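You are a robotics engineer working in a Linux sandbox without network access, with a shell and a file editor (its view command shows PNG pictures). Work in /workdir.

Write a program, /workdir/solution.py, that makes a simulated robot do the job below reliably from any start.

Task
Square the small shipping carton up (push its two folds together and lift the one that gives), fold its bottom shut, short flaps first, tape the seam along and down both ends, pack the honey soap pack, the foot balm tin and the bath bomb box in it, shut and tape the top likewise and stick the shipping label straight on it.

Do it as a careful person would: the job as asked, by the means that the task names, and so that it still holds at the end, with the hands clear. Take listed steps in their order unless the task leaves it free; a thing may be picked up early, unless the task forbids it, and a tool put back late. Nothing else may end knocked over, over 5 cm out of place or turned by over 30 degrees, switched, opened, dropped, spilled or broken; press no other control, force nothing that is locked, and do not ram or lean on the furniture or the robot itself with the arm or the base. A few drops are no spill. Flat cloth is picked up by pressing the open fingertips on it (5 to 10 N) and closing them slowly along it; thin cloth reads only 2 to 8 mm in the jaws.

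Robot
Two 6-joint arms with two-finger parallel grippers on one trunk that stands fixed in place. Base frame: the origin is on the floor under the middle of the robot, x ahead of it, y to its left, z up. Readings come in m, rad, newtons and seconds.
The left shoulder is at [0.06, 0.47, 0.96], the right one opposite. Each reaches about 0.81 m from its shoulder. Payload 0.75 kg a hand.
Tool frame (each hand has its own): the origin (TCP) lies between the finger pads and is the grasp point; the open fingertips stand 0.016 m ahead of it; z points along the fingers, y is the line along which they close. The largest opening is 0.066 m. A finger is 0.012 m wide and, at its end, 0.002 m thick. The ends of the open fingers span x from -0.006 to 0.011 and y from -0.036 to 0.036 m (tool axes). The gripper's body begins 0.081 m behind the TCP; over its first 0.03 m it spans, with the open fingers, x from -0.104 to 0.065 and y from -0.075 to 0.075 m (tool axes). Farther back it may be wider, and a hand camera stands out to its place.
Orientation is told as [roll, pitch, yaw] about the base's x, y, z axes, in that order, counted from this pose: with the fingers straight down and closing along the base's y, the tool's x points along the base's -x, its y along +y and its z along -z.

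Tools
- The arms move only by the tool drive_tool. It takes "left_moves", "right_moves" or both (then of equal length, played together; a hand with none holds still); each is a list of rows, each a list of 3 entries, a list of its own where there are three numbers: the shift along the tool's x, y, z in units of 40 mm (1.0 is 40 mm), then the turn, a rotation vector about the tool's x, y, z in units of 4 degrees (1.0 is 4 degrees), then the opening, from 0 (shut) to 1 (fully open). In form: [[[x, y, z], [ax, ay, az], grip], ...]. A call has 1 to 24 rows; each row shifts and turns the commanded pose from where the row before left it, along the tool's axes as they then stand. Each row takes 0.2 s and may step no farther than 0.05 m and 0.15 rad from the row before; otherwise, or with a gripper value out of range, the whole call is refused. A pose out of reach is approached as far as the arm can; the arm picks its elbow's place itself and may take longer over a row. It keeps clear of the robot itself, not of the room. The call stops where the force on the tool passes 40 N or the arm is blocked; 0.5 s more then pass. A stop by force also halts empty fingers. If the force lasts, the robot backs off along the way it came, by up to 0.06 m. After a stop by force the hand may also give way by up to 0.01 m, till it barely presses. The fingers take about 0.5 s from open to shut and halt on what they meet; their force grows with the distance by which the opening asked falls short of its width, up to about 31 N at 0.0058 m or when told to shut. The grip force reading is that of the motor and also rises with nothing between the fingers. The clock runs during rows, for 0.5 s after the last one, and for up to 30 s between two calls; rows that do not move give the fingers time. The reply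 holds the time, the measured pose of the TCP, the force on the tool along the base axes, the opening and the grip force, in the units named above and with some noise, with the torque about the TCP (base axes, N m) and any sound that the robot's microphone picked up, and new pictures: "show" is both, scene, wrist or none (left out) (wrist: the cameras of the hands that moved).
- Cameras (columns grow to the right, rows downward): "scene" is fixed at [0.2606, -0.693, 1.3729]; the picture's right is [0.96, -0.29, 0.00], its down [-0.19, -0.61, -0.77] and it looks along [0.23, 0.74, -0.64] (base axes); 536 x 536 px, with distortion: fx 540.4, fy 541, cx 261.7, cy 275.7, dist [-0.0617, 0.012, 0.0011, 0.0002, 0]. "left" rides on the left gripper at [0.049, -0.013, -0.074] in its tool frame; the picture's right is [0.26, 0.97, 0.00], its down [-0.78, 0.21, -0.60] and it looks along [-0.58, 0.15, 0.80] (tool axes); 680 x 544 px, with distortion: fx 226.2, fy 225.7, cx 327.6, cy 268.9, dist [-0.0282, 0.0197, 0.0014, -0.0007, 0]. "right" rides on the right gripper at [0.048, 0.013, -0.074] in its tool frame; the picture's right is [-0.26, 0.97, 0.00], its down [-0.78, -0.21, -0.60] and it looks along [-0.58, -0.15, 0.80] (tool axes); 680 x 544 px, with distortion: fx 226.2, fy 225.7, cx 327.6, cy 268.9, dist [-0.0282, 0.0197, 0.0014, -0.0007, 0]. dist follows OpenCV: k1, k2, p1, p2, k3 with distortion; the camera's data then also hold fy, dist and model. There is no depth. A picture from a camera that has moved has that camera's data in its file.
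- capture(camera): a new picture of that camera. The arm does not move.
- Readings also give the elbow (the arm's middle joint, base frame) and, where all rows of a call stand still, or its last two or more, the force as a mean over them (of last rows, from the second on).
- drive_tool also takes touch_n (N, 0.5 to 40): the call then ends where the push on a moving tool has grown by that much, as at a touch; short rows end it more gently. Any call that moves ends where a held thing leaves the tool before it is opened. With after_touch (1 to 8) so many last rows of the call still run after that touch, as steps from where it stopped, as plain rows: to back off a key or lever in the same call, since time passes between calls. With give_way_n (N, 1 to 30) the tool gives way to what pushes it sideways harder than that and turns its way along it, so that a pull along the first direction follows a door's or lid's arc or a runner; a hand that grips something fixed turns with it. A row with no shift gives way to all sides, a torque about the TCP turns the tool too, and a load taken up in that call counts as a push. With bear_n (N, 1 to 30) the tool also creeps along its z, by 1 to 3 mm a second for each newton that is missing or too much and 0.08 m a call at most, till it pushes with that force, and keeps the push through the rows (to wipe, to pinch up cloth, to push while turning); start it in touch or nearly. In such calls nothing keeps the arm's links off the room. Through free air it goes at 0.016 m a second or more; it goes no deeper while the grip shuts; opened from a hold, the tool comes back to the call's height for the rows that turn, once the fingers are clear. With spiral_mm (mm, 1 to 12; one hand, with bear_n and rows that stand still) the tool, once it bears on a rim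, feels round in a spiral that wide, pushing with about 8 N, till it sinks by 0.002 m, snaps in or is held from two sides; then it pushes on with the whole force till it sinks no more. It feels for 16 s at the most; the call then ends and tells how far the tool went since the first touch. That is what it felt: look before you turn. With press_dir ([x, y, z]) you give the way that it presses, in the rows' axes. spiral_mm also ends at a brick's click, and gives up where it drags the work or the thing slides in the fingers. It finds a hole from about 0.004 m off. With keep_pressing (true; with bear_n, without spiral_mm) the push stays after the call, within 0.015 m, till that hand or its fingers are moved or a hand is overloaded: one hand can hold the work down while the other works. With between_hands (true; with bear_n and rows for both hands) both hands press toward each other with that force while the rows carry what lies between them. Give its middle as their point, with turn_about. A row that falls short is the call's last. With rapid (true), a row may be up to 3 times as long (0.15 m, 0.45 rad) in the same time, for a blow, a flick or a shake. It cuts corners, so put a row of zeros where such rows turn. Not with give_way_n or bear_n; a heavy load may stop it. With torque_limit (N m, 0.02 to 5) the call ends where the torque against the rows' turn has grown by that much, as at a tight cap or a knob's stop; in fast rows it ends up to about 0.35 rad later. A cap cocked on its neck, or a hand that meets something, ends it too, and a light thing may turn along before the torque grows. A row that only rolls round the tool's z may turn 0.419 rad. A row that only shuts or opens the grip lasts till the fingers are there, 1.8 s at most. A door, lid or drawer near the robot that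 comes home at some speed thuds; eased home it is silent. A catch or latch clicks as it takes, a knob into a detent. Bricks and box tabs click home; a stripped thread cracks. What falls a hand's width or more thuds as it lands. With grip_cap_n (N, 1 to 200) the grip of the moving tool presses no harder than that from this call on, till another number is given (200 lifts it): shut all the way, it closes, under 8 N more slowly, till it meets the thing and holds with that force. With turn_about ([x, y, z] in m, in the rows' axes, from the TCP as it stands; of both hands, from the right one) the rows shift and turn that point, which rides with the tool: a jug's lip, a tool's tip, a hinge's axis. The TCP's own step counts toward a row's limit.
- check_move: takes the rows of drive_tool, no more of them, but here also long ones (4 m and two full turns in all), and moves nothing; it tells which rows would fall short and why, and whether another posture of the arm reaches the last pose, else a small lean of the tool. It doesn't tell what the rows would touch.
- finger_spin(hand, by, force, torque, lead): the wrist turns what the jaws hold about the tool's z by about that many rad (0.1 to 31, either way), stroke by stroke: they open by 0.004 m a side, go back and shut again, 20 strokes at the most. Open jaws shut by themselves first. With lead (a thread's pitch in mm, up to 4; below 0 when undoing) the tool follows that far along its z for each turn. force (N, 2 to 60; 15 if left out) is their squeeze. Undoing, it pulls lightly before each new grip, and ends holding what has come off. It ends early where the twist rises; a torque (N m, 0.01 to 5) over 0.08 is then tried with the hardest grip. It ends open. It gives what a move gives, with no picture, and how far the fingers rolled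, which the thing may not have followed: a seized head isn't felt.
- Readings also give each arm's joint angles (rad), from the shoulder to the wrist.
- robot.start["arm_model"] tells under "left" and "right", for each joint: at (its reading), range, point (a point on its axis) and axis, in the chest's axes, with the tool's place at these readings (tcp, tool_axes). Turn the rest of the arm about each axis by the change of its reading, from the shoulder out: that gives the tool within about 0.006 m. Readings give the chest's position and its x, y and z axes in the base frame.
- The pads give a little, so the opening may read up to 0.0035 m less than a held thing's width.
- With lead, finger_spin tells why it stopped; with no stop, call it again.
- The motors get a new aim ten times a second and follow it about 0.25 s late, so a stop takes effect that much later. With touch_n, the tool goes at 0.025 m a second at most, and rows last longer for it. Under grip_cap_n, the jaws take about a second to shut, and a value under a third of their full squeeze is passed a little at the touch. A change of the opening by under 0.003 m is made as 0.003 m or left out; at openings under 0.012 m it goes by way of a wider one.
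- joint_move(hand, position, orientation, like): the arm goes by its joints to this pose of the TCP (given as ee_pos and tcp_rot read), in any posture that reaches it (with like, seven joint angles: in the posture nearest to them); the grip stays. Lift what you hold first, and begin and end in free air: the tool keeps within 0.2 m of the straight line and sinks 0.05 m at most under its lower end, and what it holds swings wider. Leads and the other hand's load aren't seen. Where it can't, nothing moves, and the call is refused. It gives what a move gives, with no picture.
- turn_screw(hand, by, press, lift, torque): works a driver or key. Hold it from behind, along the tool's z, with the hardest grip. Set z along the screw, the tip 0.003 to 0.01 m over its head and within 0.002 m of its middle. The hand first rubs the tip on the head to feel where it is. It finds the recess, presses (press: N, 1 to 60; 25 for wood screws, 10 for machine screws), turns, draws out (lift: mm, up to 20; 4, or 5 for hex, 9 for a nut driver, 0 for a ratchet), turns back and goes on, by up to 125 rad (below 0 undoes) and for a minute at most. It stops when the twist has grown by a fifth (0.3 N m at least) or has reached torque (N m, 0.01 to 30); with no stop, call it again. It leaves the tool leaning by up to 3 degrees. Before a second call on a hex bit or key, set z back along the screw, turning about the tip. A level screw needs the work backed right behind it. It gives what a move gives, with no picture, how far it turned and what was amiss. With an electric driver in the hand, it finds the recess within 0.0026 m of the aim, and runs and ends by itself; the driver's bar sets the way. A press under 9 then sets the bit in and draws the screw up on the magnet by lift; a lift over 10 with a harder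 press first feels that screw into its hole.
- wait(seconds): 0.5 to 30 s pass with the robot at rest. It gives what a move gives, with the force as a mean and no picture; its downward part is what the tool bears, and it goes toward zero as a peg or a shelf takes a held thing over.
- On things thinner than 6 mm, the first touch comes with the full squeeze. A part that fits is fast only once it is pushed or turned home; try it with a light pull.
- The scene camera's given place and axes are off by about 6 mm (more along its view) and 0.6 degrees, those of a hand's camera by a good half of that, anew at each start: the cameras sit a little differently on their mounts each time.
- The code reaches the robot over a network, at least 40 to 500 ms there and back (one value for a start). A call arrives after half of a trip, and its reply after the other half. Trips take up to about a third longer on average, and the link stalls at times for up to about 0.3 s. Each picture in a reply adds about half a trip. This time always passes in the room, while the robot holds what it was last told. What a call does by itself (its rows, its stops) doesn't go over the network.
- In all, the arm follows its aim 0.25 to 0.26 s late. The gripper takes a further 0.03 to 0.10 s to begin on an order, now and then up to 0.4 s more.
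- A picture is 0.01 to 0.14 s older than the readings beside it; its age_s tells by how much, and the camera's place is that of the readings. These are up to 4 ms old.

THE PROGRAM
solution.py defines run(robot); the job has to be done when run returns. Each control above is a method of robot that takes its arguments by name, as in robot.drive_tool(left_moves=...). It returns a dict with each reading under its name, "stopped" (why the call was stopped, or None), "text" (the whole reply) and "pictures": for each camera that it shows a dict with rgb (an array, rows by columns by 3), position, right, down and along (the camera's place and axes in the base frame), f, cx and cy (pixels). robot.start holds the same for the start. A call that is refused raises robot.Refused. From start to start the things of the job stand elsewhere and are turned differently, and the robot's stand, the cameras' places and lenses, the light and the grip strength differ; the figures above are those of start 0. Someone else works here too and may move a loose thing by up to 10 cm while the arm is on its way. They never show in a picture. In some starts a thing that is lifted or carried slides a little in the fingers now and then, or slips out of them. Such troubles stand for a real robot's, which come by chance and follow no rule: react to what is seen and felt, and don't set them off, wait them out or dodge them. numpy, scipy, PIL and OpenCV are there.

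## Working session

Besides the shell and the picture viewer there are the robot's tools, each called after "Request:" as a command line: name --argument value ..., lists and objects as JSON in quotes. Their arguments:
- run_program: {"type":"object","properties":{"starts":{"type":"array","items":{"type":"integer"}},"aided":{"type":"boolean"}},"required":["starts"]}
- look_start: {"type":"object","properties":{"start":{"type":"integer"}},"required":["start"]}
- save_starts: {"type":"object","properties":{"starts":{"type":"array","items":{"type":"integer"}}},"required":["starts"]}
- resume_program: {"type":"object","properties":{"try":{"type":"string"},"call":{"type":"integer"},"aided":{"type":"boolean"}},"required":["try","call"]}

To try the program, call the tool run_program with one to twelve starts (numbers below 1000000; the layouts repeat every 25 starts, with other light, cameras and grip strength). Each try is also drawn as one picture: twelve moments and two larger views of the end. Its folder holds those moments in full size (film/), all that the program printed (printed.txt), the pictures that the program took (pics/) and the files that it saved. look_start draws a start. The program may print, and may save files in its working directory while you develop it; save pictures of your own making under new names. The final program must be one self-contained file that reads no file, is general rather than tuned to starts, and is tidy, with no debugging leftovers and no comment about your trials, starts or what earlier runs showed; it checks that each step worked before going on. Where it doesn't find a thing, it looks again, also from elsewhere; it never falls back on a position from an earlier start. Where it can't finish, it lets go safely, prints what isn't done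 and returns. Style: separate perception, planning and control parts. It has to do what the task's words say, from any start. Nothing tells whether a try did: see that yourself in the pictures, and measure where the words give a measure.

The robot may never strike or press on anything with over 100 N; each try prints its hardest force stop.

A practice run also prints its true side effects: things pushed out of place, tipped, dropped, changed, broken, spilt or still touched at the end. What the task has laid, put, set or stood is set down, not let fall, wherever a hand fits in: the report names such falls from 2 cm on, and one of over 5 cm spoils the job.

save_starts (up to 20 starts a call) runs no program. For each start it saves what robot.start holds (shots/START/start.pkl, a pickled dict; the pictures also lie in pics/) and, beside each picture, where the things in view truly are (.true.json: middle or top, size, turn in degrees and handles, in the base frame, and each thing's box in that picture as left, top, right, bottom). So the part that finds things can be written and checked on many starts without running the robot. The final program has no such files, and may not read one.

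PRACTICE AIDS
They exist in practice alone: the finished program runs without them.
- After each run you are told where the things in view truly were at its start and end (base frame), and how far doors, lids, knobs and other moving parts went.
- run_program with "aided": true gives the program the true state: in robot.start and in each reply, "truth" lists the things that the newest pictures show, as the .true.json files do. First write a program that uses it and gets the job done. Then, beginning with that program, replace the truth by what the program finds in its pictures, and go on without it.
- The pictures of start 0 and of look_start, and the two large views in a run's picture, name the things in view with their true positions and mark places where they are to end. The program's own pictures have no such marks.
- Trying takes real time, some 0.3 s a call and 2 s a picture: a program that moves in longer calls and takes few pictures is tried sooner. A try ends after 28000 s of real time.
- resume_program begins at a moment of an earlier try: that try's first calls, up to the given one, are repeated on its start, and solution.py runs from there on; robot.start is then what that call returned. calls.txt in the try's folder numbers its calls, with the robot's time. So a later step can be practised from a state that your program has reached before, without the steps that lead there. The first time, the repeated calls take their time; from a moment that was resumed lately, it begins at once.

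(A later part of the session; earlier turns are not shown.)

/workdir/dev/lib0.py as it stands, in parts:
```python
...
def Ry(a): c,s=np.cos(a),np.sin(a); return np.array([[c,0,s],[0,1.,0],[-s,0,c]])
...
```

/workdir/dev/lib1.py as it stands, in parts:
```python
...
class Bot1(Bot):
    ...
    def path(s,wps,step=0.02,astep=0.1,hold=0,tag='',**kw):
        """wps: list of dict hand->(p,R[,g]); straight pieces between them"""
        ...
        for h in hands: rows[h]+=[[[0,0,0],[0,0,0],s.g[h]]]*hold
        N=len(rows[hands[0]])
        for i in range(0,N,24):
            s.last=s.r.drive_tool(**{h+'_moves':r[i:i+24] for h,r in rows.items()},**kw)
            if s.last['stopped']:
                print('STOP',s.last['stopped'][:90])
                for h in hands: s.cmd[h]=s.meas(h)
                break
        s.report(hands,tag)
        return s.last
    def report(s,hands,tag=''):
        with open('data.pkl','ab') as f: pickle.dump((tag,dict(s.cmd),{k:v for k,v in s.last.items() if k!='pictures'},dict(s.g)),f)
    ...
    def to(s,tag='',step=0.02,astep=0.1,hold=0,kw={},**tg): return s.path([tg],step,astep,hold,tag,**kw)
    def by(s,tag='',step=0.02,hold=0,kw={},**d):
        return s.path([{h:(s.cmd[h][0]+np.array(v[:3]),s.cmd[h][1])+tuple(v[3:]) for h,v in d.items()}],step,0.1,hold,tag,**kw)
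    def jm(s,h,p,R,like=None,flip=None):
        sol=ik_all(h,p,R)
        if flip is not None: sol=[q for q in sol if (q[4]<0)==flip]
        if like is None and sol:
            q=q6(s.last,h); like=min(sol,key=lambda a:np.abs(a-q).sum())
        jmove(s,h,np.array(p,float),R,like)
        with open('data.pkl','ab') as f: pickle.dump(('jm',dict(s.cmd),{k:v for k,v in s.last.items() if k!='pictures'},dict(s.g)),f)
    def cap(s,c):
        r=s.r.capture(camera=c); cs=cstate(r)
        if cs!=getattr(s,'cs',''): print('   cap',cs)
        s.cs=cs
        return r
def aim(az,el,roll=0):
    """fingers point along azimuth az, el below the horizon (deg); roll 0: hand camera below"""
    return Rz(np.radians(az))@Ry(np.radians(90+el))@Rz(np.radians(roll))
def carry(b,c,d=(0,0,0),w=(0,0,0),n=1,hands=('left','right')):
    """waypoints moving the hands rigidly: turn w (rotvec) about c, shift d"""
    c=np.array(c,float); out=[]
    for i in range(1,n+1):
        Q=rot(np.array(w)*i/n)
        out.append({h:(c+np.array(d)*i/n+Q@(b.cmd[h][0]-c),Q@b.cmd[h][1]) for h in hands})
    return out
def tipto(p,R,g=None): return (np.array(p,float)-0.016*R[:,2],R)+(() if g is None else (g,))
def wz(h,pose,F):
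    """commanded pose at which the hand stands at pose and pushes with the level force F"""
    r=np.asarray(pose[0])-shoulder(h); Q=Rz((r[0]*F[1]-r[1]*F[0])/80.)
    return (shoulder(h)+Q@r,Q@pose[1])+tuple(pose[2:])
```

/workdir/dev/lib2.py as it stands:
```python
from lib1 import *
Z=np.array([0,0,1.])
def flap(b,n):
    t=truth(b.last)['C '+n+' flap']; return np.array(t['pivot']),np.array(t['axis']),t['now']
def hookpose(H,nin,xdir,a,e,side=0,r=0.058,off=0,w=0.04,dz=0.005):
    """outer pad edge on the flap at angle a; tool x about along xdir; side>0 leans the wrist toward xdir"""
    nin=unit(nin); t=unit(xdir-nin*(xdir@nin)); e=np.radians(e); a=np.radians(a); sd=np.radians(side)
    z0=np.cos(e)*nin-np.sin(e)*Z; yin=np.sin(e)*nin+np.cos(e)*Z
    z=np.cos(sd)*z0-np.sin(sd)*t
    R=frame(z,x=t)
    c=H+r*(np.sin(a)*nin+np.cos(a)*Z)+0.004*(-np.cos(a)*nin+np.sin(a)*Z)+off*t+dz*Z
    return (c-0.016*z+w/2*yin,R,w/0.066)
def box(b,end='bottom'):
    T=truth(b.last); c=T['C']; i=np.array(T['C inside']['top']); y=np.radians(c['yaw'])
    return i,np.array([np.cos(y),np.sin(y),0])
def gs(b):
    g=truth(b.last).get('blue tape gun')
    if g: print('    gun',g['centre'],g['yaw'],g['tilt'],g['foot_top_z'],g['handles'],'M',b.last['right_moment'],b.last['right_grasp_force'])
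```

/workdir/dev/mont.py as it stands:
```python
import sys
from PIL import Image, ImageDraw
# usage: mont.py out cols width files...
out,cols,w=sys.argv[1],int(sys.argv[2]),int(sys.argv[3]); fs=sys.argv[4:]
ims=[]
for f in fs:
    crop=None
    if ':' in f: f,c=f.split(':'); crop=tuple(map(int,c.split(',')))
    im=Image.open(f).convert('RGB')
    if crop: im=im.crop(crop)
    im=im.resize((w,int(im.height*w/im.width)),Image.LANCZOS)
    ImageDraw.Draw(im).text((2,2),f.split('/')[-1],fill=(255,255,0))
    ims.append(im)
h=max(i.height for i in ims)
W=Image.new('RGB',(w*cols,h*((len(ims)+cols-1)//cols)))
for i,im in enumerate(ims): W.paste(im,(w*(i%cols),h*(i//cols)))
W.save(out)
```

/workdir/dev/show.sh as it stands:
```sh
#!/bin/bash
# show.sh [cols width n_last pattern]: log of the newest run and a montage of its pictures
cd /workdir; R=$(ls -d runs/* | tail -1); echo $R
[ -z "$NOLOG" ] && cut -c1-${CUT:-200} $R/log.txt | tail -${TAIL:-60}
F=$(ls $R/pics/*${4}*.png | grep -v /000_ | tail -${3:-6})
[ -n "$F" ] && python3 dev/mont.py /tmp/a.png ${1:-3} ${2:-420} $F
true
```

Request:
resume_program --try "runs/032_start2" --call 91 --aided true

```text
start 2: the program ran to its end; ended at 234 s after 35 calls; force stops 0; side effects: gift carton front bottom is still touched; gift carton back bottom is still touched; picture: runs/035_start2/film.png
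truly, at the start (base frame, m): small shipping carton middle [0.445, -0.145, 0.742], turned -90.0 degrees; honey soap pack middle [0.461, 0.181, 0.754], turned 15.0 degrees; small shipping carton inside top [0.4, -0.145, 0.818], turned -90.0 degrees; foot balm tin middle [0.426, 0.086, 0.756], turned -16.0 degrees; bath bomb box middle [0.329, 0.103, 0.761], turned 121.0 degrees; shipping label middle [0.585, 0.125, 0.815], turned -90.0 degrees; small shipping carton left bottom flap middle [0.36, -0.11, 0.748], turned to 0.0 degrees (shut 90.0, open 0.0); small shipping carton front bottom flap middle [0.356, -0.145, 0.742], turned to 0.0 degrees (shut 90.0, open 0.0); small shipping carton back bottom flap middle [0.356, -0.295, 0.751], turned to 0.0 degrees (shut 90.0, open 0.0); small shipping carton left wall middle [0.445, -0.11, 0.748], turned to 2.0 degrees (shut 90.0, open 0.0); small shipping carton back wall middle [0.445, -0.295, 0.751], turned to 178.0 degrees (shut 90.0, open 0.0); label feeder middle [0.611, 0.125, 0.777], turned -90.0 degrees; small shipping carton left top flap middle [0.53, -0.11, 0.748], turned to 0.0 degrees (shut 90.0, open 0.0); small shipping carton front top flap middle [0.534, -0.145, 0.742], turned to 0.0 degrees (shut 90.0, open 0.0); small shipping carton back top flap middle [0.534, -0.295, 0.751], turned to 0.0 degrees (shut 90.0, open 0.0)
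truly, at the end (base frame, m): small shipping carton middle [0.393, -0.145, 0.867], turned 1.0 degrees; honey soap pack middle [0.461, 0.181, 0.754], turned 15.0 degrees; small shipping carton inside top [0.391, -0.068, 0.911], turned 1.0 degrees; bath bomb box middle [0.329, 0.103, 0.761], turned 121.0 degrees; shipping label middle [0.585, 0.125, 0.815], turned -90.0 degrees; small shipping carton back bottom flap middle [0.391, 0.007, 0.955], turned to 3.6 degrees (shut 90.0, open 0.0); small shipping carton front bottom flap middle [0.393, -0.125, 0.95], turned to 31.3 degrees (shut 90.0, open 0.0); small shipping carton right bottom flap middle [0.466, -0.066, 0.917], turned to 84.0 degrees (shut 90.0, open 0.0); small shipping carton right wall middle [0.504, -0.065, 0.866], turned to 89.5 degrees (shut 90.0, open 0.0); small shipping carton back wall middle [0.391, 0.009, 0.866], turned to 90.5 degrees (shut 90.0, open 0.0); small shipping carton left bottom flap middle [0.318, -0.07, 0.916], turned to 85.3 degrees (shut 90.0, open 0.0); small shipping carton right top flap middle [0.504, -0.066, 0.781], turned to -0.0 degrees (shut 90.0, open 0.0); small shipping carton front top flap middle [0.393, -0.145, 0.778], turned to -0.6 degrees (shut 90.0, open 0.0); small shipping carton left wall middle [0.28, -0.07, 0.866], turned to 89.5 degrees (shut 90.0, open 0.0); small shipping carton back top flap middle [0.391, 0.004, 0.777], turned to 7.2 degrees (shut 90.0, open 0.0); small shipping carton left top flap middle [0.281, -0.071, 0.781], turned to 1.2 degrees (shut 90.0, open 0.0)
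truly, parts that move: small shipping carton left bottom flap turns from 90 (shut) to 0 (open) degrees: 0 at the start, -0.1 to 149.8 on the way, 85.3 at the end; small shipping carton front bottom flap turns from 90 (shut) to 0 (open) degrees: 0 at the start, -0.4 to 31.3 on the way, 31.3 at the end; small shipping carton back bottom flap turns from 90 (shut) to 0 (open) degrees: 0 at the start, -0.2 to 23.7 on the way, 3.6 at the end; small shipping carton left wall turns from 90 (shut) to 0 (open) degrees: 2 at the start, 2 to 91.5 on the way, 89.5 at the end; small shipping carton back wall turns from 90 (shut) to 0 (open) degrees: 178 at the start, 88.5 to 178 on the way, 90.5 at the end; small shipping carton left top flap turns from 90 (shut) to 0 (open) degrees: 0 at the start, 0 to 1.2 on the way, 1.2 at the end; small shipping carton front top flap turns from 90 (shut) to 0 (open) degrees: 0 at the start, -1.9 to 8.2 on the way, -0.6 at the end; small shipping carton back top flap turns from 90 (shut) to 0 (open) degrees: 0 at the start, -1.7 to 8.2 on the way, 7.2 at the end
```

```bash
cd /workdir; TAIL=90 CUT=200 dev/show.sh 3 400 3; tail -2 runs/035*/calls.txt
```

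```text
runs/035_start2
restored /workdir/runs/032_start2/data.pkl up
[up] t=183 L[ 0.256 -0.03   1.063] e[  3.  -1. -18.] F[ 2. -4.  0.] w29 a2
      C[0.391, -0.156, 0.867] y-1.0 t90 Bb=-0 Bt=0 bw=90 Fb=-0 Ft=0 Lb=-0 lw=90 Rb=81 Rt=-0 rw=90
J left t=185.9 None err mm [  1.9   3.  -13.5] deg [1.5 0.8 0.9] [1.25, 0.52, 0.0, 0.925, -0.169, 1.199, -0.382]
[pre] t=188 L[ 0.277 -0.085  0.994] e[  2.   1. -14.] F[ 1. -2.  1.] w29 a2 R[ 0.451 -0.153  0.98 ] e[-2. -3. -6.] F[-0. -0.  2.] w2 a1
      C[0.391, -0.156, 0.867] y-1.0 t90 Bb=-0 bw=90 Fb=-0 Ft=0 Lb=-0 Lt=1 lw=90 Rb=81 Rt=-0 rw=90
[fold10] t=189 L[ 0.3   -0.083  0.996] e[-13.  -3. -13.] F[-3.  4.  0.] w29 a2 R[ 0.451 -0.152  0.98 ] e[ 3. -8. -6.] F[ 1. -1.  1.] w2 a1
      C[0.391, -0.155, 0.866] y-1.0 t90 Bb=-0 bw=93 Fb=-0 Ft=-0 Lb=8 Lt=1 lw=87 Rb=81 Rt=-0 rw=87
[fold20] t=190 L[ 0.315 -0.08   0.993] e[-24.  -7. -13.] F[-7.  4. -1.] w30 a3 R[ 0.451 -0.151  0.98 ] e[  8. -14.  -5.] F[ 5. -1.  2.] w3 a2
      C[0.391, -0.153, 0.867] y-3.0 t90 Bb=-0 bw=93 Fb=-0 Ft=-0 Lb=19 Lt=1 lw=87 Rb=81 Rt=-0 rw=87
[fold30] t=192 L[ 0.328 -0.082  0.987] e[-20.  -5. -14.] F[-7.  6. -1.] w30 a3 R[ 0.451 -0.151  0.98 ] e[  8. -13.  -6.] F[ 4. -1.  1.] w3 a2
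      C[0.392, -0.153, 0.866] y-2.0 t90 Bb=-0 bw=93 Fb=0 Ft=0 Lb=33 Lt=1 lw=87 Rb=81 Rt=-0 rw=87
[fold40] t=193 L[ 0.335 -0.089  0.981] e[-12.  -2. -11.] F[-5.  7.  1.] w30 a2 R[ 0.451 -0.152  0.98 ] e[  5. -10.  -6.] F[ 1. -4.  2.] w2 a1
      C[0.392, -0.156, 0.866] y-1.0 t90 Bb=-0 bw=93 Fb=1 Ft=2 Lb=42 Lt=1 lw=87 Rb=81 Rt=-0 rw=87
[fold70] t=195 L[ 0.348 -0.104  0.958] e[-4.  2. -4.] F[-5.  8.  5.] w29 a1 R[ 0.452 -0.154  0.98 ] e[ 2. -7. -5.] F[-0. -2.  3.] w3 a1
      C[0.393, -0.159, 0.866] y0.0 t90 Bb=-0 Bt=0 bw=93 Fb=0 Ft=2 Lb=65 Lt=1 lw=87 Rb=81 rw=87
[fold110] t=198 L[ 0.353 -0.106  0.922] e[-0.  0. -2.] F[ 1. -0.  5.] w29 a1 R[ 0.453 -0.154  0.979] e[ 3. -7. -6.] F[ 1. -1.  6.] w3 a1
      C[0.394, -0.159, 0.866] y0.0 t90 Bb=-0 Bt=0 bw=93 Fb=1 Ft=3 Lb=100 Lt=1 lw=87 Rb=81 rw=87
[fold150] t=200 L[ 0.339 -0.102  0.877] e[  6.   4. -18.] F[ 4. -4.  3.] w29 a2 R[ 0.453 -0.153  0.98 ] e[ 3. -6. -5.] F[1. 0. 4.] w3 a1
      C[0.394, -0.158, 0.866] y0.0 t90 Bb=-0 Bt=1 bw=92 Fb=0 Ft=2 Lb=146 Lt=1 lw=88 Rb=81 rw=88
[fold160] t=201 L[ 0.335 -0.1    0.873] e[ 10.   6. -17.] F[ 5. -5.  2.] w29 a1 R[ 0.452 -0.152  0.979] e[ 2. -5. -6.] F[ 1. -1.  4.] w3 a1
      C[0.393, -0.157, 0.866] y0.0 t90 Bb=-0 Bt=1 bw=92 Fb=0 Ft=1 Lb=150 Lt=1 lw=88 Rb=81 rw=88
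   cap C[0.393, -0.157, 0.866] y0.0 t90 Bb=-0 Bt=1 bw=92 Fb=0 Ft=1 Lb=150 Lt=1 lw=88 Rb=81 Rt=-0 rw=88
[back] t=204 L[ 0.354 -0.102  0.924] e[  1.   4. -34.] F[-0. -1. -2.] w29 a3 R[ 0.452 -0.152  0.98 ] e[ 1. -5. -6.] F[ 1. -1.  3.] w3 a1
      C[0.393, -0.156, 0.866] y0.0 t90 Bb=-0 Bt=1 bw=89 Fb=0 Ft=0 Lb=100 Lt=1 lw=91 Rb=81 Rt=-0 rw=91
[up] t=205 L[ 0.352 -0.068  1.014] e[ -2.  -2. -33.] F[ 0.  0. -1.] w29 a3
      C[0.392, -0.155, 0.867] y-1.0 t90 Bb=-0 Bt=1 bw=89 Fb=-0 Ft=0 Lb=83 Lt=1 lw=91 Rb=81 Rt=-0 rw=91
[away] t=207 L[0.355 0.13  1.036] e[  2.  -3. -12.] F[ 2. -2.  0.] w29 a2
      C[0.392, -0.155, 0.866] y-1.0 t90 Bb=-0 Bt=1 bw=89 Fb=-0 Ft=0 Lb=83 Lt=1 lw=91 Rb=81 Rt=-0 rw=91
J left t=209.4 None err mm [-3.1 -1.5 -6.2] deg [ 0.8  0.5 -0.5] [0.546, 0.452, 0.0, 1.682, 1.689, 1.033, -2.108]
[pre] t=211 L[0.432 0.04  0.982] e[ 1.  2. -6.] F[0. 0. 2.] w66 a1 R[ 0.451 -0.151  0.98 ] e[-2. -1. -6.] F[1. 1. 4.] w2 a1
[fold10] t=213 L[0.422 0.01  0.981] e[  4.   9. -11.] F[-2.  5.  0.] w66 a2 R[ 0.451 -0.151  0.98 ] e[  7. -12.  -6.] F[ 1. -2.  3.] w2 a2
      C[0.391, -0.155, 0.866] y-1.0 t90 Bb=4 Bt=1 bw=88 Fb=0 Ft=0 Lb=83 Lt=1 lw=92 Rb=81 Rt=-0 rw=92
[fold15] t=214 L[0.422 0.003 0.981] e[ 11.  13. -11.] F[-3.  6.  2.] w66 a2 R[ 0.448 -0.15   0.98 ] e[ 10. -17.  -6.] F[ 2. -4.  2.] w3 a2
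      C[0.389, -0.155, 0.866] y0.0 t90 Bb=10 Bt=1 bw=89 Fb=2 Ft=0 Lb=83 Lt=1 lw=91 Rb=81 Rt=-0 rw=91
[fold20] t=215 L[ 0.422 -0.002  0.981] e[ 18.  18. -10.] F[-2.  8.  2.] w66 a3 R[ 0.448 -0.15   0.979] e[ 15. -22.  -6.] F[ 2. -5.  4.] w3 a3
      C[0.389, -0.156, 0.866] y0.0 t90 Bb=14 Bt=1 bw=89 Fb=2 Ft=0 Lb=83 Lt=1 lw=91 Rb=81 Rt=-0 rw=91
[fold25] t=216 L[ 0.423 -0.006  0.98 ] e[ 20.  19. -10.] F[-1.  9.  2.] w66 a3 R[ 0.448 -0.15   0.979] e[ 15. -22.  -6.] F[ 2. -6.  5.] w3 a3
      C[0.389, -0.156, 0.866] y0.0 t89 Bb=18 Bt=1 bw=90 Fb=3 Ft=0 Lb=83 Lt=1 lw=90 Rb=81 Rt=-0 rw=90
[fold30] t=217 L[ 0.424 -0.01   0.979] e[ 19.  19. -10.] F[-4. 12.  3.] w66 a3 R[ 0.449 -0.15   0.979] e[ 14. -21.  -6.] F[ 1. -8.  6.] w3 a3
      C[0.389, -0.158, 0.866] y-1.0 t90 Bb=21 Bt=1 bw=90 Fb=4 Ft=2 Lb=83 Lt=1 lw=90 Rb=81 Rt=-0 rw=90
[fold45] t=219 L[ 0.428 -0.02   0.979] e[10. 13. -2.] F[-5. 10.  7.] w66 a1 R[ 0.454 -0.16   0.979] e[  9. -19.  -6.] F[-1. -8.  3.] w3 a3
      C[0.393, -0.167, 0.866] y-1.0 t90 Bb=22 Bt=0 bw=90 Fb=4 Ft=7 Lb=83 Lt=1 lw=90 Rb=81 Rt=-0 rw=90
[fold60] t=220 L[ 0.433 -0.031  0.978] e[10. 11.  8.] F[-5. 13. 12.] w66 a2 R[ 0.459 -0.167  0.979] e[ 11. -23.  -6.] F[  0. -10.   2.] w3 a3
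      C[0.399, -0.175, 0.866] y0.0 t90 Bb=24 Bt=-2 bw=90 Fb=4 Ft=8 Lb=84 Lt=1 lw=90 Rb=82 Rt=-0 rw=90
[back] t=222 L[ 0.42  -0.012  0.977] e[ 16.   8. -14.] F[4. 3. 2.] w66 a3 R[ 0.448 -0.151  0.98 ] e[ 14. -23.  -6.] F[ 0. -8.  4.] w3 a3
      C[0.389, -0.16, 0.866] y1.0 t90 Bb=24 Bt=1 bw=90 Fb=4 Ft=-1 Lb=84 Lt=1 lw=90 Rb=82 Rt=-0 rw=90
[away] t=224 L[0.405 0.06  0.974] e[  1.   0. -17.] F[ 2. -2. -1.] w66 a2
      C[0.378, -0.145, 0.866] y2.0 t90 Bb=10 Bt=1 bw=91 Fb=1 Ft=-2 Lb=83 Lt=1 lw=89 Rb=81 Rt=-0 rw=89
[rel] t=225 R[ 0.448 -0.148  0.98 ] e[-5.  2. -5.] F[-1.  0.  2.] w2 a1
      C[0.388, -0.152, 0.867] y0.0 t89 Bb=10 Bt=1 bw=91 Fb=0 Ft=1 Lb=83 Lt=1 lw=89 Rb=81 Rt=-0 rw=89
   cap C[0.388, -0.152, 0.867] y0.0 t89 Bb=10 Bt=1 bw=91 Fb=0 Ft=1 Lb=83 lw=89 Rb=81 Rt=-0 rw=89
[press] t=226 R[ 0.448 -0.146  0.979] e[-5.  4.  2.] F[-4.  0. 11.] w2 a1
      C[0.388, -0.15, 0.866] y0.0 t90 Bb=10 Bt=1 bw=91 Fb=-0 Ft=1 Lb=83 lw=89 Rb=81 Rt=-0 rw=89
[bend] t=228 R[ 0.448 -0.139  0.979] e[-5.  2.  3.] F[-4. -2. 11.] w3 a0
      C[0.388, -0.151, 0.867] y0.0 t90 Bb=10 Bt=1 bw=91 Fb=6 Ft=1 Lb=83 lw=89 Rb=81 Rt=-0 rw=89
[bend] t=229 R[ 0.449 -0.131  0.978] e[-4.  1.  5.] F[-4. -2. 10.] w3 a0
      C[0.389, -0.15, 0.867] y0.0 t90 Bb=10 Bt=1 bw=91 Fb=13 Ft=1 Lb=83 lw=89 Rb=81 Rt=-0 rw=89
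[bend] t=231 R[ 0.45  -0.123  0.976] e[-3.  0.  6.] F[-5. -3. 14.] w3 a1
      C[0.39, -0.15, 0.867] y0.0 t90 Bb=10 Bt=1 bw=91 Fb=21 Ft=1 Lb=83 lw=89 Rb=81 Rt=-0 rw=89
[bend] t=232 R[ 0.453 -0.117  0.974] e[-0. -2. 10.] F[-5. -3. 14.] w4 a1
      C[0.393, -0.149, 0.868] y1.0 t90 Bb=10 Bt=4 bw=91 Fb=24 Ft=-1 Lb=84 lw=89 Rb=82 Rt=-0 rw=89
[bend] t=233 R[ 0.452 -0.106  0.972] e[-2.  2. 13.] F[-4. -2. 15.] w4 a2
      C[0.393, -0.143, 0.867] y1.0 t90 Bb=7 Bt=8 bw=91 Fb=28 Ft=-2 Lb=85 lw=89 Rb=83 Rt=-0 rw=89
   cap C[0.393, -0.144, 0.867] y1.0 t90 Bb=4 Bt=8 bw=90 Fb=31 Ft=-1 Lb=85 Lt=1 lw=90 Rb=84 Rt=-0 rw=90
125 233.3 s drive_tool
126 233.6 s capture
```

```bash
cd /workdir
grep -n capture runs/035_start2/calls.txt | tail -4
cat > solution.py <<'E'
import os,sys,time
sys.path.insert(0,'/workdir/dev')
from lib2 import *
def run(robot):
    b=Bot1(robot)
    c,d=box(b); n=np.cross(Z,d)
    p,R=b.cmd['left']; tip=p+0.016*R[:,2]-0.015*R[:,1]*np.sign(R[:,1]@d)
    b.path(carry(b,tip,w=n*np.radians(10),n=2,hands=('left',)),tag='tilt',hold=1)
    for i in range(6):
        b.by('push',left=list(-0.006*d),hold=1)
    b.by('back',left=list(0.06*d),hold=1)
    b.by('up',left=[0,0,0.1],hold=1)
    b.by('up',left=[0,0.04,0.07],step=0.03); b.by('away',left=[0,0.2,0.0],step=0.04)
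    b.cap('scene')
E
```

```text
89:89 178.2 s capture
103:103 201.2 s capture
119:119 225.2 s capture
126:126 233.6 s capture
```

Request:
resume_program --try "runs/035_start2" --call 103 --aided true

```text
start 2: the program crashed; ended at 211 s after 8 calls; force stops 0; side effects: gift carton front bottom is still touched; gift carton left bottom is still touched; picture: runs/036_start2/film.png
truly, at the start (base frame, m): small shipping carton middle [0.445, -0.145, 0.742], turned -90.0 degrees; honey soap pack middle [0.461, 0.181, 0.754], turned 15.0 degrees; small shipping carton inside top [0.4, -0.145, 0.818], turned -90.0 degrees; foot balm tin middle [0.426, 0.086, 0.756], turned -16.0 degrees; bath bomb box middle [0.329, 0.103, 0.761], turned 121.0 degrees; shipping label middle [0.585, 0.125, 0.815], turned -90.0 degrees; small shipping carton left bottom flap middle [0.36, -0.11, 0.748], turned to 0.0 degrees (shut 90.0, open 0.0); small shipping carton front bottom flap middle [0.356, -0.145, 0.742], turned to 0.0 degrees (shut 90.0, open 0.0); small shipping carton back bottom flap middle [0.356, -0.295, 0.751], turned to 0.0 degrees (shut 90.0, open 0.0); small shipping carton left wall middle [0.445, -0.11, 0.748], turned to 2.0 degrees (shut 90.0, open 0.0); small shipping carton back wall middle [0.445, -0.295, 0.751], turned to 178.0 degrees (shut 90.0, open 0.0); label feeder middle [0.611, 0.125, 0.777], turned -90.0 degrees; small shipping carton left top flap middle [0.53, -0.11, 0.748], turned to 0.0 degrees (shut 90.0, open 0.0); small shipping carton front top flap middle [0.534, -0.145, 0.742], turned to 0.0 degrees (shut 90.0, open 0.0); small shipping carton back top flap middle [0.534, -0.295, 0.751], turned to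 0.0 degrees (shut 90.0, open 0.0)
truly, at the end (base frame, m): small shipping carton middle [0.387, -0.152, 0.866], turned 1.0 degrees; honey soap pack middle [0.461, 0.181, 0.754], turned 15.0 degrees; small shipping carton inside top [0.386, -0.075, 0.911], turned 1.0 degrees; foot balm tin middle [0.424, 0.104, 0.756], turned -15.0 degrees; bath bomb box middle [0.329, 0.103, 0.761], turned 121.0 degrees; shipping label middle [0.585, 0.125, 0.815], turned -90.0 degrees; small shipping carton left bottom flap middle [0.3, -0.075, 0.888], turned to 131.6 degrees (shut 90.0, open 0.0); small shipping carton front bottom flap middle [0.387, -0.152, 0.955], turned to -0.1 degrees (shut 90.0, open 0.0); small shipping carton left wall middle [0.271, -0.076, 0.867], turned to 92.4 degrees (shut 90.0, open 0.0); small shipping carton right bottom flap middle [0.457, -0.075, 0.919], turned to 81.0 degrees (shut 90.0, open 0.0); small shipping carton back wall middle [0.379, 0.002, 0.867], turned to 87.6 degrees (shut 90.0, open 0.0); small shipping carton front top flap middle [0.387, -0.153, 0.778], turned to -1.7 degrees (shut 90.0, open 0.0); small shipping carton left top flap middle [0.272, -0.076, 0.782], turned to 1.2 degrees (shut 90.0, open 0.0); small shipping carton back bottom flap middle [0.379, 0.002, 0.955], turned to -0.2 degrees (shut 90.0, open 0.0); small shipping carton right wall middle [0.495, -0.073, 0.866], turned to 92.4 degrees (shut 90.0, open 0.0); small shipping carton back top flap middle [0.379, 0.001, 0.778], turned to 0.9 degrees (shut 90.0, open 0.0)
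truly, parts that move: small shipping carton left bottom flap turns from 90 (shut) to 0 (open) degrees: 0 at the start, -0.1 to 161.9 on the way, 131.6 at the end; small shipping carton front bottom flap turns from 90 (shut) to 0 (open) degrees: 0 at the start, -0.4 to 0.9 on the way, -0.1 at the end; small shipping carton back bottom flap turns from 90 (shut) to 0 (open) degrees: 0 at the start, -0.2 to 0 on the way, -0.2 at the end; small shipping carton left wall turns from 90 (shut) to 0 (open) degrees: 2 at the start, 2 to 92.5 on the way, 92.4 at the end; small shipping carton back wall turns from 90 (shut) to 0 (open) degrees: 178 at the start, 87.5 to 178 on the way, 87.6 at the end; small shipping carton left top flap turns from 90 (shut) to 0 (open) degrees: 0 at the start, 0 to 1.2 on the way, 1.2 at the end; small shipping carton front top flap turns from 90 (shut) to 0 (open) degrees: 0 at the start, -1.7 to 2.6 on the way, -1.7 at the end; small shipping carton back top flap turns from 90 (shut) to 0 (open) degrees: 0 at the start, 0 to 0.9 on the way, 0.9 at the end
Traceback (most recent call last):
  File "solution.py", line 12, in run
    b.by('up',left=[0,0,0.1],hold=1)
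    ~~~~^^^^^^^^^^^^^^^^^^^^^^^^^^^^
  File "/workdir/dev/lib1.py", line 83, in by
    return s.path([{h:(s.cmd[h][0]+np.array(v[:3]),s.cmd[h][1])+tuple(v[3:]) for h,v in d.items()}],step,0.1,hold,tag,**kw)
           ~~~~~~^^^^^^^^^^^^^^^^^^^^^^^^^^^^^^^^^^^^^^^^^^^^^^^^^^^^^^^^^^^^^^^^^^^^^^^^^^^^^^^^^^^^^^^^^^^^^^^^^^^^^^^^^^
  File "/workdir/dev/lib1.py", line 59, in path
    if bad and getattr(s,'strict',True): raise RuntimeError('no ik '+tag)
                                         ^^^^^^^^^^^^^^^^^^^^^^^^^^^^^^^^
RuntimeError: no ik up
```

```bash
cd /workdir; TAIL=90 CUT=200 dev/show.sh 3 400 3; tail -2 runs/036*/calls.txt
```

```text
runs/036_start2
restored /workdir/runs/035_start2/data.pkl fold160
[tilt] t=203 L[ 0.332 -0.098  0.874] e[  5.   8. -13.] F[ 0.  4. -1.] w29 a2
      C[0.392, -0.156, 0.866] y0.0 t90 Bb=-0 Bt=1 bw=88 Fb=0 Ft=-0 Lb=148 Lt=1 lw=92 Rb=81 Rt=-0 rw=92
[push] t=204 L[ 0.332 -0.099  0.874] e[ 11.   8. -14.] F[ 2. -2.  2.] w29 a2
[push] t=205 L[ 0.323 -0.1    0.867] e[  8.   7. -21.] F[ 3. -3.  0.] w29 a2
      C[0.392, -0.156, 0.866] y0.0 t90 Bb=-0 Bt=1 bw=88 Fb=0 Ft=-0 Lb=158 Lt=1 lw=92 Rb=81 Rt=-0 rw=92
[push] t=206 L[ 0.32  -0.099  0.866] e[ 10.   7. -22.] F[ 4. -5.  1.] w29 a2
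      C[0.391, -0.155, 0.866] y0.0 t90 Bb=-0 Bt=1 bw=88 Fb=0 Ft=-0 Lb=161 Lt=1 lw=92 Rb=81 Rt=-0 rw=92
[push] t=207 L[ 0.318 -0.098  0.865] e[ 15.   9. -22.] F[ 5. -5.  0.] w29 a2
      C[0.391, -0.154, 0.866] y0.0 t90 Bb=-0 Bt=1 bw=88 Fb=0 Ft=-1 Lb=162 Lt=1 lw=92 Rb=81 Rt=-0 rw=92
[push] t=209 L[ 0.316 -0.096  0.865] e[ 19.  10. -22.] F[ 7. -5.  0.] w29 a2
      C[0.389, -0.153, 0.866] y0.0 t90 Bb=-0 Bt=1 bw=88 Fb=0 Ft=-1 Lb=162 Lt=1 lw=92 Rb=81 Rt=-0 rw=92
[push] t=210 L[ 0.314 -0.095  0.866] e[ 23.  11. -22.] F[ 8. -5.  1.] w28 a2
      C[0.388, -0.151, 0.866] y0.0 t90 Bb=-0 Bt=1 bw=88 Fb=-0 Ft=-2 Lb=162 Lt=1 lw=92 Rb=81 Rt=-0 rw=92
[back] t=211 L[ 0.35  -0.103  0.874] e[ -1.   3. -13.] F[-4.  5.  0.] w29 a2
      C[0.387, -0.152, 0.866] y1.0 t90 Bb=-0 Bt=1 bw=88 Fb=-0 Ft=-2 Lb=132 Lt=1 lw=92 Rb=81 Rt=-0 rw=92
  NO IK left [ 0.3512 -0.1061  0.9478] [ 0.9985  1.0315  0.3911  0.3468  1.4195 -0.5449]
110 209.7 s drive_tool
111 211.3 s drive_tool
```

```bash
cd /workdir
cat runs/010_start2/solution.py runs/011_start2/solution.py | head -60; grep -n "" runs/011_start2/log.txt | cut -c1-200 | head -30
cat > solution.py <<'E'
import os,sys,time
sys.path.insert(0,'/workdir/dev')
from lib2 import *
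def run(robot):
    b=Bot1(robot)
    p,R=b.cmd['left']
    b.to('up',left=(p+[0,0.0,0.08],Ry(np.radians(-20))@R)); b.by('up',left=[0,0.04,0.08],step=0.03); b.by('away',left=[0,0.2,0.0],step=0.04)
    c,d=box(b); n=np.cross(Z,d); hold=b.cmd['right']
    HB=flap(b,'back bottom')[0]
    def B(H,nin,off,a,r=0.062):
        el=np.interp(a,[0,90],[10,24]); R=aim(np.degrees(np.arctan2(nin[1],nin[0])),el); a=np.radians(a)
        return tipto(H+off*d+r*(np.sin(a)*nin+np.cos(a)*Z)+0.008*(-np.cos(a)*nin+np.sin(a)*Z)+[0,0,0.008],R,1.0)
    def W(a):
        F=np.interp(a,[0,15,30,70],[0,7,7,0])
        return {'left':wz('left',B(HB,-n,0.0,a),-F*n),'right':wz('right',hold,F*n)}
    t=W(-25)['left']; b.jm('left',t[0]+[0,0,0.03],t[1])
    b.path([W(-15)],tag='pre',hold=1)
    lo=-15
    for a in (20,30,45,60,90):
        b.path([W(t) for t in np.linspace(lo,a,int((a-lo)/5)+1)[1:]],tag='fold%d'%a,hold=1); lo=a
    b.by('press',left=[0,0,-0.018],hold=1)
    b.by('open',right=[0,0,0,0.5],hold=2); b.by('up',right=[0,0,0.06]); b.by('away',right=[0,-0.12,0.02],step=0.04); b.cap('scene')
    HF=flap(b,'front bottom')[0]; hl=b.cmd['left']
    def W(a):
        F=np.interp(a,[0,15,30,70],[0,7,7,0])
        return {'right':wz('right',B(HF,n,0.015,a,0.06),F*n),'left':wz('left',hl,-0.5*F*n)}
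    t=W(-25)['right']; b.jm('right',t[0]+[0,0,0.03],t[1])
    b.path([W(-15)],tag='pre',hold=1)
    lo=-15
    for a in (20,30,45,60,90):
        b.path([W(t) for t in np.linspace(lo,a,int((a-lo)/5)+1)[1:]],tag='fold%d'%a,hold=1); lo=a
    b.by('press',right=[0,0,-0.01],hold=1); b.cap('scene')
E
```

```text
import os,sys,time
sys.path.insert(0,'/workdir/dev')
from lib1 import *
def run(robot):
    b=Bot1(robot)
    b.to(left=([0.3,0.25,1.05],aim(0,90)),right=([0.42,-0.553,0.95],aim(0,90)),step=0.04)
    T=truth(b.cap('right')); g=T['blue tape gun']; print(g)
    yaw=np.radians(g['yaw']); u=np.array([np.cos(yaw),np.sin(yaw),0]); v=np.array([-u[1],u[0],0])
    o=np.array(g['centre'])+0.1415*u-0.0505*v
    R=aim(g['yaw'],90)
    p=o-0.195*u+0.033*v; p[2]=0.762
    b.to(right=(p+[0,0,0.06],R,0.7)); b.cap('right')
    b.to(right=(p,R,0.7),step=0.01)
    b.to('grip',right=(p,R,0),hold=4); b.cap('right')
    def gs(): print('   ',truth(b.last)['blue tape gun'])
    gs()
    for dz in (0.01,0.02,0.04,0.08):
        b.to('lift',right=(p+[0,0,dz],R),step=0.01,hold=3); gs(); print(b.last['right_mean force'],b.last['right_moment'],b.last['right_grasp_force'])
    b.cap('right'); b.cap('scene')
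import os,sys,time
sys.path.insert(0,'/workdir/dev')
from lib1 import *
def run(robot):
    b=Bot1(robot)
    def gs():
        g=truth(b.last).get('blue tape gun'); 
        if g: print('   ',g['centre'],g['yaw'],g['tilt'],g['foot_top_z'],g['handles'],'M',b.last['right_moment'],b.last['right_grasp_force'])
    p,R=b.cmd['right']
    for dz in (0.05,0.1,0.16):
        b.to('lift',right=(p+[0,0,dz],R),step=0.01,hold=3); gs()
    b.cap('right')
    b.to('yaw',right=([0.45,-0.45,1.04],aim(-90,90)),hold=2); gs()
    R=aim(-90,140)
    b.to('tilt',right=([0.53,-0.28,1.0],R),hold=2); gs()
    b.cap('right'); b.cap('scene')
    RL=aim(-60,60)
    b.to(left=([0.42,-0.07,0.85],RL),step=0.03)
    b.to(left=([0.42,-0.07,0.785],RL))
    b.by('tl',left=[0,0,-0.04],step=0.005,kw=dict(touch_n=6))
    b.by('tl',left=[0,0,-0.012],step=0.005)
    b.by('tg',right=[0,0,-0.09],step=0.005,kw=dict(touch_n=5)); gs()
    b.by('press',right=[0,0,-0.012],step=0.005,hold=2); gs()
    b.cap('left'); b.cap('right')
    for i in range(4):
        b.by('draw',right=[-0.04,0,0],step=0.008,hold=2); gs()
    b.cap('left'); b.cap('right'); b.cap('scene')
1:NOT RESTORED
2:[lift] t=20 R[ 0.42  -0.568  0.881] e[ 1. -1.  5.] F[ 0. -1. -0.] w66
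3:      C[0.445, -0.145, 0.742] y-90.0 t0 Bb=0 Bt=0 bw=178 Fb=0
4:    [0.449, -0.571, 0.769] 15.0 0 [0.74, 0.798] [[0.363, -0.612, 0.769]] M [0.0, -0.04, 0.02] 0.1
5:[lift] t=23 R[ 0.418 -0.568  0.93 ] e[ 0. -1.  3.] F[0. 0. 0.] w66
6:      C[0.445, -0.145, 0.742] y-90.0 t0 Bb=0 Bt=0 bw=178
7:    [0.449, -0.571, 0.769] 15.0 0 [0.74, 0.798] [[0.363, -0.612, 0.769]] M [-0.01, -0.03, 0.04] 0.0
8:[lift] t=25 R[ 0.417 -0.568  0.991] e[-2. -0.  4.] F[ 1. -0. -1.] w66
9:    [0.449, -0.571, 0.769] 15.0 0 [0.74, 0.798] [[0.363, -0.612, 0.769]] M [0.05, -0.06, 0.04] 0.0
10:   cap C[0.445, -0.145, 0.742] y-90.0 t0 Bb=0 Bt=0 bw=178 Rb=-0 rw=2
11:[yaw] t=30 R[ 0.446 -0.454  1.05 ] e[-4. -4. 10.] F[-2. -0. -0.] w66
12:      C[0.445, -0.145, 0.742] y-90.0 t0 Bb=0 Bt=0 bw=178 Fb=0 Ft=0 Rb=-0 rw=2
13:    [0.449, -0.571, 0.769] 15.0 0 [0.74, 0.798] [[0.363, -0.612, 0.769]] M [0.03, -0.03, 0.02] 0.1
14:[tilt] t=33 R[ 0.53  -0.285  1.009] e[-0. -5.  9.] F[-3.  0. -0.] w66
15:      C[0.445, -0.145, 0.742] y-90.0 t0 Bb=0 Bt=0 bw=178 Fb=0 Ft=0 Lt=0 lw=2 Rb=-0 rw=2
16:   cap C[0.445, -0.145, 0.742] y-90.0 t0 Bb=0 Bt=0 bw=178 Fb=0 Ft=0 Lb=0 Lt=0 lw=2
17:[] t=38 L[ 0.42  -0.066  0.851] e[0. 4. 1.] F[-2.  4.  1.] w66
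18:[] t=39 L[ 0.424 -0.072  0.794] e[ 4. -2.  9.] F[ 0. -0.  1.] w66
19:STOP stopped in row 8 (left hand): the force on the tool changed by as much as was asked; the c
20:[tl] t=42 L[ 0.424 -0.072  0.766] e[0. 0. 0.] F[-0. -0.  4.] w66
21:      C[0.446, -0.147, 0.742] y-90.0 t0 Bb=0 Bt=0 bw=178 Fb=0 Ft=-0 Lb=0 Lt=0 lw=2
22:[tl] t=43 L[ 0.425 -0.074  0.766] e[ 1. -2. 12.] F[-2.  5.  6.] w66
23:      C[0.447, -0.149, 0.742] y-90.0 t0 Bb=0 Bt=0 bw=178 Fb=0 Ft=-0 Lb=0 Lt=0 lw=2
24:[tg] t=47 R[ 0.534 -0.285  0.926] e[ 4. -5. 16.] F[-1.  0.  0.] w66
25:[press] t=49 R[ 0.535 -0.285  0.913] e[ 5. -5. 15.] F[-0. -0.  1.] w66
26:[draw] t=52 R[ 0.495 -0.288  0.902] e[ 5. -8.  4.] F[ 3.  0. -1.] w66
27:      C[0.447, -0.15, 0.742] y-90.0 t0 Bb=0 Bt=0 bw=178 Fb=0 Ft=-0 Lb=0 Lt=0 lw=2
28:    [0.449, -0.571, 0.769] 15.0 0 [0.74, 0.798] [[0.363, -0.612, 0.769]] M [-0.02, 0.05, 0.01] 0.0
29:[draw] t=54 R[ 0.453 -0.288  0.903] e[ 3. -8.  5.] F[ 2.  0. -1.] w66
30:    [0.449, -0.571, 0.769] 15.0 0 [0.74, 0.798] [[0.363, -0.612, 0.769]] M [0.02, 0.02, 0.02] 0.0
```

Request:
resume_program --try "runs/036_start2" --call 111 --aided true

```text
start 2: the program crashed; ended at 217 s after 3 calls; force stops 0; side effects: gift carton back bottom is still touched; gift carton front bottom is still touched; gift carton back is still touched; picture: runs/037_start2/film.png
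truly, at the start (base frame, m): small shipping carton middle [0.445, -0.145, 0.742], turned -90.0 degrees; honey soap pack middle [0.461, 0.181, 0.754], turned 15.0 degrees; small shipping carton inside top [0.4, -0.145, 0.818], turned -90.0 degrees; foot balm tin middle [0.426, 0.086, 0.756], turned -16.0 degrees; bath bomb box middle [0.329, 0.103, 0.761], turned 121.0 degrees; shipping label middle [0.585, 0.125, 0.815], turned -90.0 degrees; small shipping carton left bottom flap middle [0.36, -0.11, 0.748], turned to 0.0 degrees (shut 90.0, open 0.0); small shipping carton front bottom flap middle [0.356, -0.145, 0.742], turned to 0.0 degrees (shut 90.0, open 0.0); small shipping carton back bottom flap middle [0.356, -0.295, 0.751], turned to 0.0 degrees (shut 90.0, open 0.0); small shipping carton left wall middle [0.445, -0.11, 0.748], turned to 2.0 degrees (shut 90.0, open 0.0); small shipping carton back wall middle [0.445, -0.295, 0.751], turned to 178.0 degrees (shut 90.0, open 0.0); label feeder middle [0.611, 0.125, 0.777], turned -90.0 degrees; small shipping carton left top flap middle [0.53, -0.11, 0.748], turned to 0.0 degrees (shut 90.0, open 0.0); small shipping carton front top flap middle [0.534, -0.145, 0.742], turned to 0.0 degrees (shut 90.0, open 0.0); small shipping carton back top flap middle [0.534, -0.295, 0.751], turned to 0.0 degrees (shut 90.0, open 0.0)
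truly, at the end (base frame, m): small shipping carton middle [0.335, -0.051, 0.878], turned -15.0 degrees; small shipping carton inside top [0.357, 0.024, 0.919], turned -15.0 degrees; shipping label middle [0.585, 0.125, 0.815], turned -90.0 degrees; small shipping carton back wall middle [0.367, 0.099, 0.871], turned to 87.1 degrees (shut 90.0, open 0.0); small shipping carton front bottom flap middle [0.337, -0.06, 0.965], turned to -17.7 degrees (shut 90.0, open 0.0); small shipping carton left bottom flap middle [0.277, 0.046, 0.905], turned to 120.3 degrees (shut 90.0, open 0.0); small shipping carton back bottom flap middle [0.378, 0.13, 0.945], turned to -50.2 degrees (shut 90.0, open 0.0); small shipping carton left wall middle [0.243, 0.052, 0.88], turned to 92.9 degrees (shut 90.0, open 0.0); small shipping carton right bottom flap middle [0.425, 0.005, 0.924], turned to 80.7 degrees (shut 90.0, open 0.0); small shipping carton back top flap middle [0.361, 0.095, 0.783], turned to 2.4 degrees (shut 90.0, open 0.0); small shipping carton right wall middle [0.459, -0.004, 0.869], turned to 92.9 degrees (shut 90.0, open 0.0); small shipping carton front top flap middle [0.33, -0.055, 0.789], turned to -1.0 degrees (shut 90.0, open 0.0); small shipping carton right top flap middle [0.454, -0.007, 0.784], turned to -0.0 degrees (shut 90.0, open 0.0); label feeder middle [0.611, 0.125, 0.777], turned -90.0 degrees
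truly, parts that move: small shipping carton left bottom flap turns from 90 (shut) to 0 (open) degrees: 0 at the start, 0 to 161.9 on the way, 120.3 at the end; small shipping carton front bottom flap turns from 90 (shut) to 0 (open) degrees: 0 at the start, -17.7 to 0.2 on the way, -17.7 at the end; small shipping carton back bottom flap turns from 90 (shut) to 0 (open) degrees: 0 at the start, -50.2 to 0 on the way, -50.2 at the end; small shipping carton left wall turns from 90 (shut) to 0 (open) degrees: 2 at the start, 2 to 92.9 on the way, 92.9 at the end; small shipping carton back wall turns from 90 (shut) to 0 (open) degrees: 178 at the start, 87.1 to 178 on the way, 87.1 at the end; small shipping carton left top flap turns from 90 (shut) to 0 (open) degrees: 0 at the start, 0 to 0 on the way, 0 at the end; small shipping carton front top flap turns from 90 (shut) to 0 (open) degrees: 0 at the start, -1.7 to 0.8 on the way, -1 at the end; small shipping carton back top flap turns from 90 (shut) to 0 (open) degrees: 0 at the start, 0 to 2.4 on the way, 2.4 at the end
Traceback (most recent call last):
  File "solution.py", line 8, in run
    c,d=box(b); n=np.cross(Z,d); hold=b.cmd['right']
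        ~~~^^^
  File "/workdir/dev/lib2.py", line 14, in box
    T=truth(b.last); c=T['C']; i=np.array(T['C inside']['top']); y=np.radians(c['yaw'])
                                          ~^^^^^^^^^^^^
KeyError: 'C inside'
```

```bash
cd /workdir; TAIL=90 CUT=200 dev/show.sh 2 500 3; tail -2 runs/037*/calls.txt
```

```text
runs/037_start2
restored /workdir/runs/036_start2/data.pkl back
STOP stopped in row 4 (left hand): the arm was blocked; the commanded pose is now the measured 
[up] t=213 L[ 0.362 -0.095  0.875] e[0. 0. 0.] F[ 3. -2.  0.] w29 a0
      C[0.387, -0.151, 0.866] y1.0 t90 Bb=-0 Bt=1 bw=88 Fb=-0 Ft=-2 Lb=123 lw=92 Rb=81 Rt=-0 rw=92
[up] t=215 L[ 0.352 -0.059  0.887] e[-10.  -4. -68.] F[ 11. -24.  -4.] w29 a6
      C[0.376, -0.131, 0.868] y-2.0 t88 Bb=-5 Bt=1 bw=87 Fb=-2 Ft=-1 Lb=120 lw=93 Rb=81 Rt=-0 rw=93
[away] t=217 L[0.326 0.094 0.918] e[-36. -52. -36.] F[  4. -32.   1.] w30 a7
      C[0.336, -0.052, 0.877] y-15.0 t92 Bb=-50 Bt=2 bw=87 Fb=-17 Ft=-1 Lb=120 lw=93 Rb=81 Rt=-0 rw=93
113 214.6 s drive_tool
114 216.9 s drive_tool
ls: cannot access 'runs/037_start2/pics/**.png': No such file or directory
```

```bash
cd /workdir; python3 - <<'E'
s=open('dev/lib1.py').read()
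s=s.replace("""        s.report(hands,tag)
        return s.last""","""        s.report(hands,tag)
        if s.last['stopped'] and 'touch_n' not in kw and getattr(s,'strict',True): raise RuntimeError('stopped '+tag)
        return s.last""")
open('dev/lib1.py','w').write(s)
s=open('solution.py').read()
s=s.replace("b.to('up',left=(p+[0,0.0,0.08],Ry(np.radians(-20))@R));","b.to('back',left=(p+[0.045,0,0.01],Ry(np.radians(-20))@R)); b.by('up',left=[0,0,0.08]);")
open('solution.py','w').write(s)
E
```

```text
(no output)
```

Request:
resume_program --try "runs/036_start2" --call 110 --aided true

```text
start 2: the program ran to its end; ended at 251 s after 25 calls; force stops 0; side effects: gift carton back bottom is still touched; gift carton front bottom is still touched; picture: runs/038_start2/film.png
truly, at the start (base frame, m): small shipping carton middle [0.445, -0.145, 0.742], turned -90.0 degrees; honey soap pack middle [0.461, 0.181, 0.754], turned 15.0 degrees; small shipping carton inside top [0.4, -0.145, 0.818], turned -90.0 degrees; foot balm tin middle [0.426, 0.086, 0.756], turned -16.0 degrees; bath bomb box middle [0.329, 0.103, 0.761], turned 121.0 degrees; shipping label middle [0.585, 0.125, 0.815], turned -90.0 degrees; small shipping carton left bottom flap middle [0.36, -0.11, 0.748], turned to 0.0 degrees (shut 90.0, open 0.0); small shipping carton front bottom flap middle [0.356, -0.145, 0.742], turned to 0.0 degrees (shut 90.0, open 0.0); small shipping carton back bottom flap middle [0.356, -0.295, 0.751], turned to 0.0 degrees (shut 90.0, open 0.0); small shipping carton left wall middle [0.445, -0.11, 0.748], turned to 2.0 degrees (shut 90.0, open 0.0); small shipping carton back wall middle [0.445, -0.295, 0.751], turned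 to 178.0 degrees (shut 90.0, open 0.0); label feeder middle [0.611, 0.125, 0.777], turned -90.0 degrees; small shipping carton left top flap middle [0.53, -0.11, 0.748], turned to 0.0 degrees (shut 90.0, open 0.0); small shipping carton front top flap middle [0.534, -0.145, 0.742], turned to 0.0 degrees (shut 90.0, open 0.0); small shipping carton back top flap middle [0.534, -0.295, 0.751], turned to 0.0 degrees (shut 90.0, open 0.0)
truly, at the end (base frame, m): small shipping carton middle [0.411, -0.116, 0.866], turned 10.0 degrees; honey soap pack middle [0.461, 0.181, 0.754], turned 15.0 degrees; small shipping carton inside top [0.397, -0.039, 0.91], turned 10.0 degrees; bath bomb box middle [0.329, 0.103, 0.761], turned 121.0 degrees; shipping label middle [0.585, 0.125, 0.815], turned -90.0 degrees; small shipping carton back bottom flap middle [0.385, -0.002, 0.914], turned to 90.5 degrees (shut 90.0, open 0.0); small shipping carton front bottom flap middle [0.41, -0.111, 0.955], turned to 4.1 degrees (shut 90.0, open 0.0); small shipping carton left bottom flap middle [0.322, -0.052, 0.907], turned to 96.6 degrees (shut 90.0, open 0.0); small shipping carton right bottom flap middle [0.467, -0.028, 0.91], turned to 92.1 degrees (shut 90.0, open 0.0); small shipping carton back wall middle [0.379, 0.034, 0.863], turned to 88.3 degrees (shut 90.0, open 0.0); small shipping carton left wall middle [0.285, -0.061, 0.865], turned to 91.7 degrees (shut 90.0, open 0.0); small shipping carton right wall middle [0.505, -0.02, 0.865], turned to 91.7 degrees (shut 90.0, open 0.0); small shipping carton front top flap middle [0.411, -0.119, 0.778], turned to -1.7 degrees (shut 90.0, open 0.0); small shipping carton right top flap middle [0.505, -0.022, 0.78], turned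 to -0.0 degrees (shut 90.0, open 0.0); label feeder middle [0.611, 0.125, 0.777], turned -90.0 degrees; leaflet middle [0.824, -0.22, 0.873], turned -90.0 degrees
truly, parts that move: small shipping carton left bottom flap turns from 90 (shut) to 0 (open) degrees: 0 at the start, 0 to 161.9 on the way, 96.6 at the end; small shipping carton front bottom flap turns from 90 (shut) to 0 (open) degrees: 0 at the start, -0.1 to 14.4 on the way, 4.1 at the end; small shipping carton back bottom flap turns from 90 (shut) to 0 (open) degrees: 0 at the start, -0.2 to 90.5 on the way, 90.5 at the end; small shipping carton left wall turns from 90 (shut) to 0 (open) degrees: 2 at the start, 2 to 92.5 on the way, 91.7 at the end; small shipping carton back wall turns from 90 (shut) to 0 (open) degrees: 178 at the start, 87.5 to 178 on the way, 88.3 at the end; small shipping carton left top flap turns from 90 (shut) to 0 (open) degrees: 0 at the start, 0 to 0 on the way, 0 at the end; small shipping carton front top flap turns from 90 (shut) to 0 (open) degrees: 0 at the start, -1.7 to 4.2 on the way, -1.7 at the end; small shipping carton back top flap turns from 90 (shut) to 0 (open) degrees: 0 at the start, -0.2 to 18 on the way, 16.3 at the end
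```

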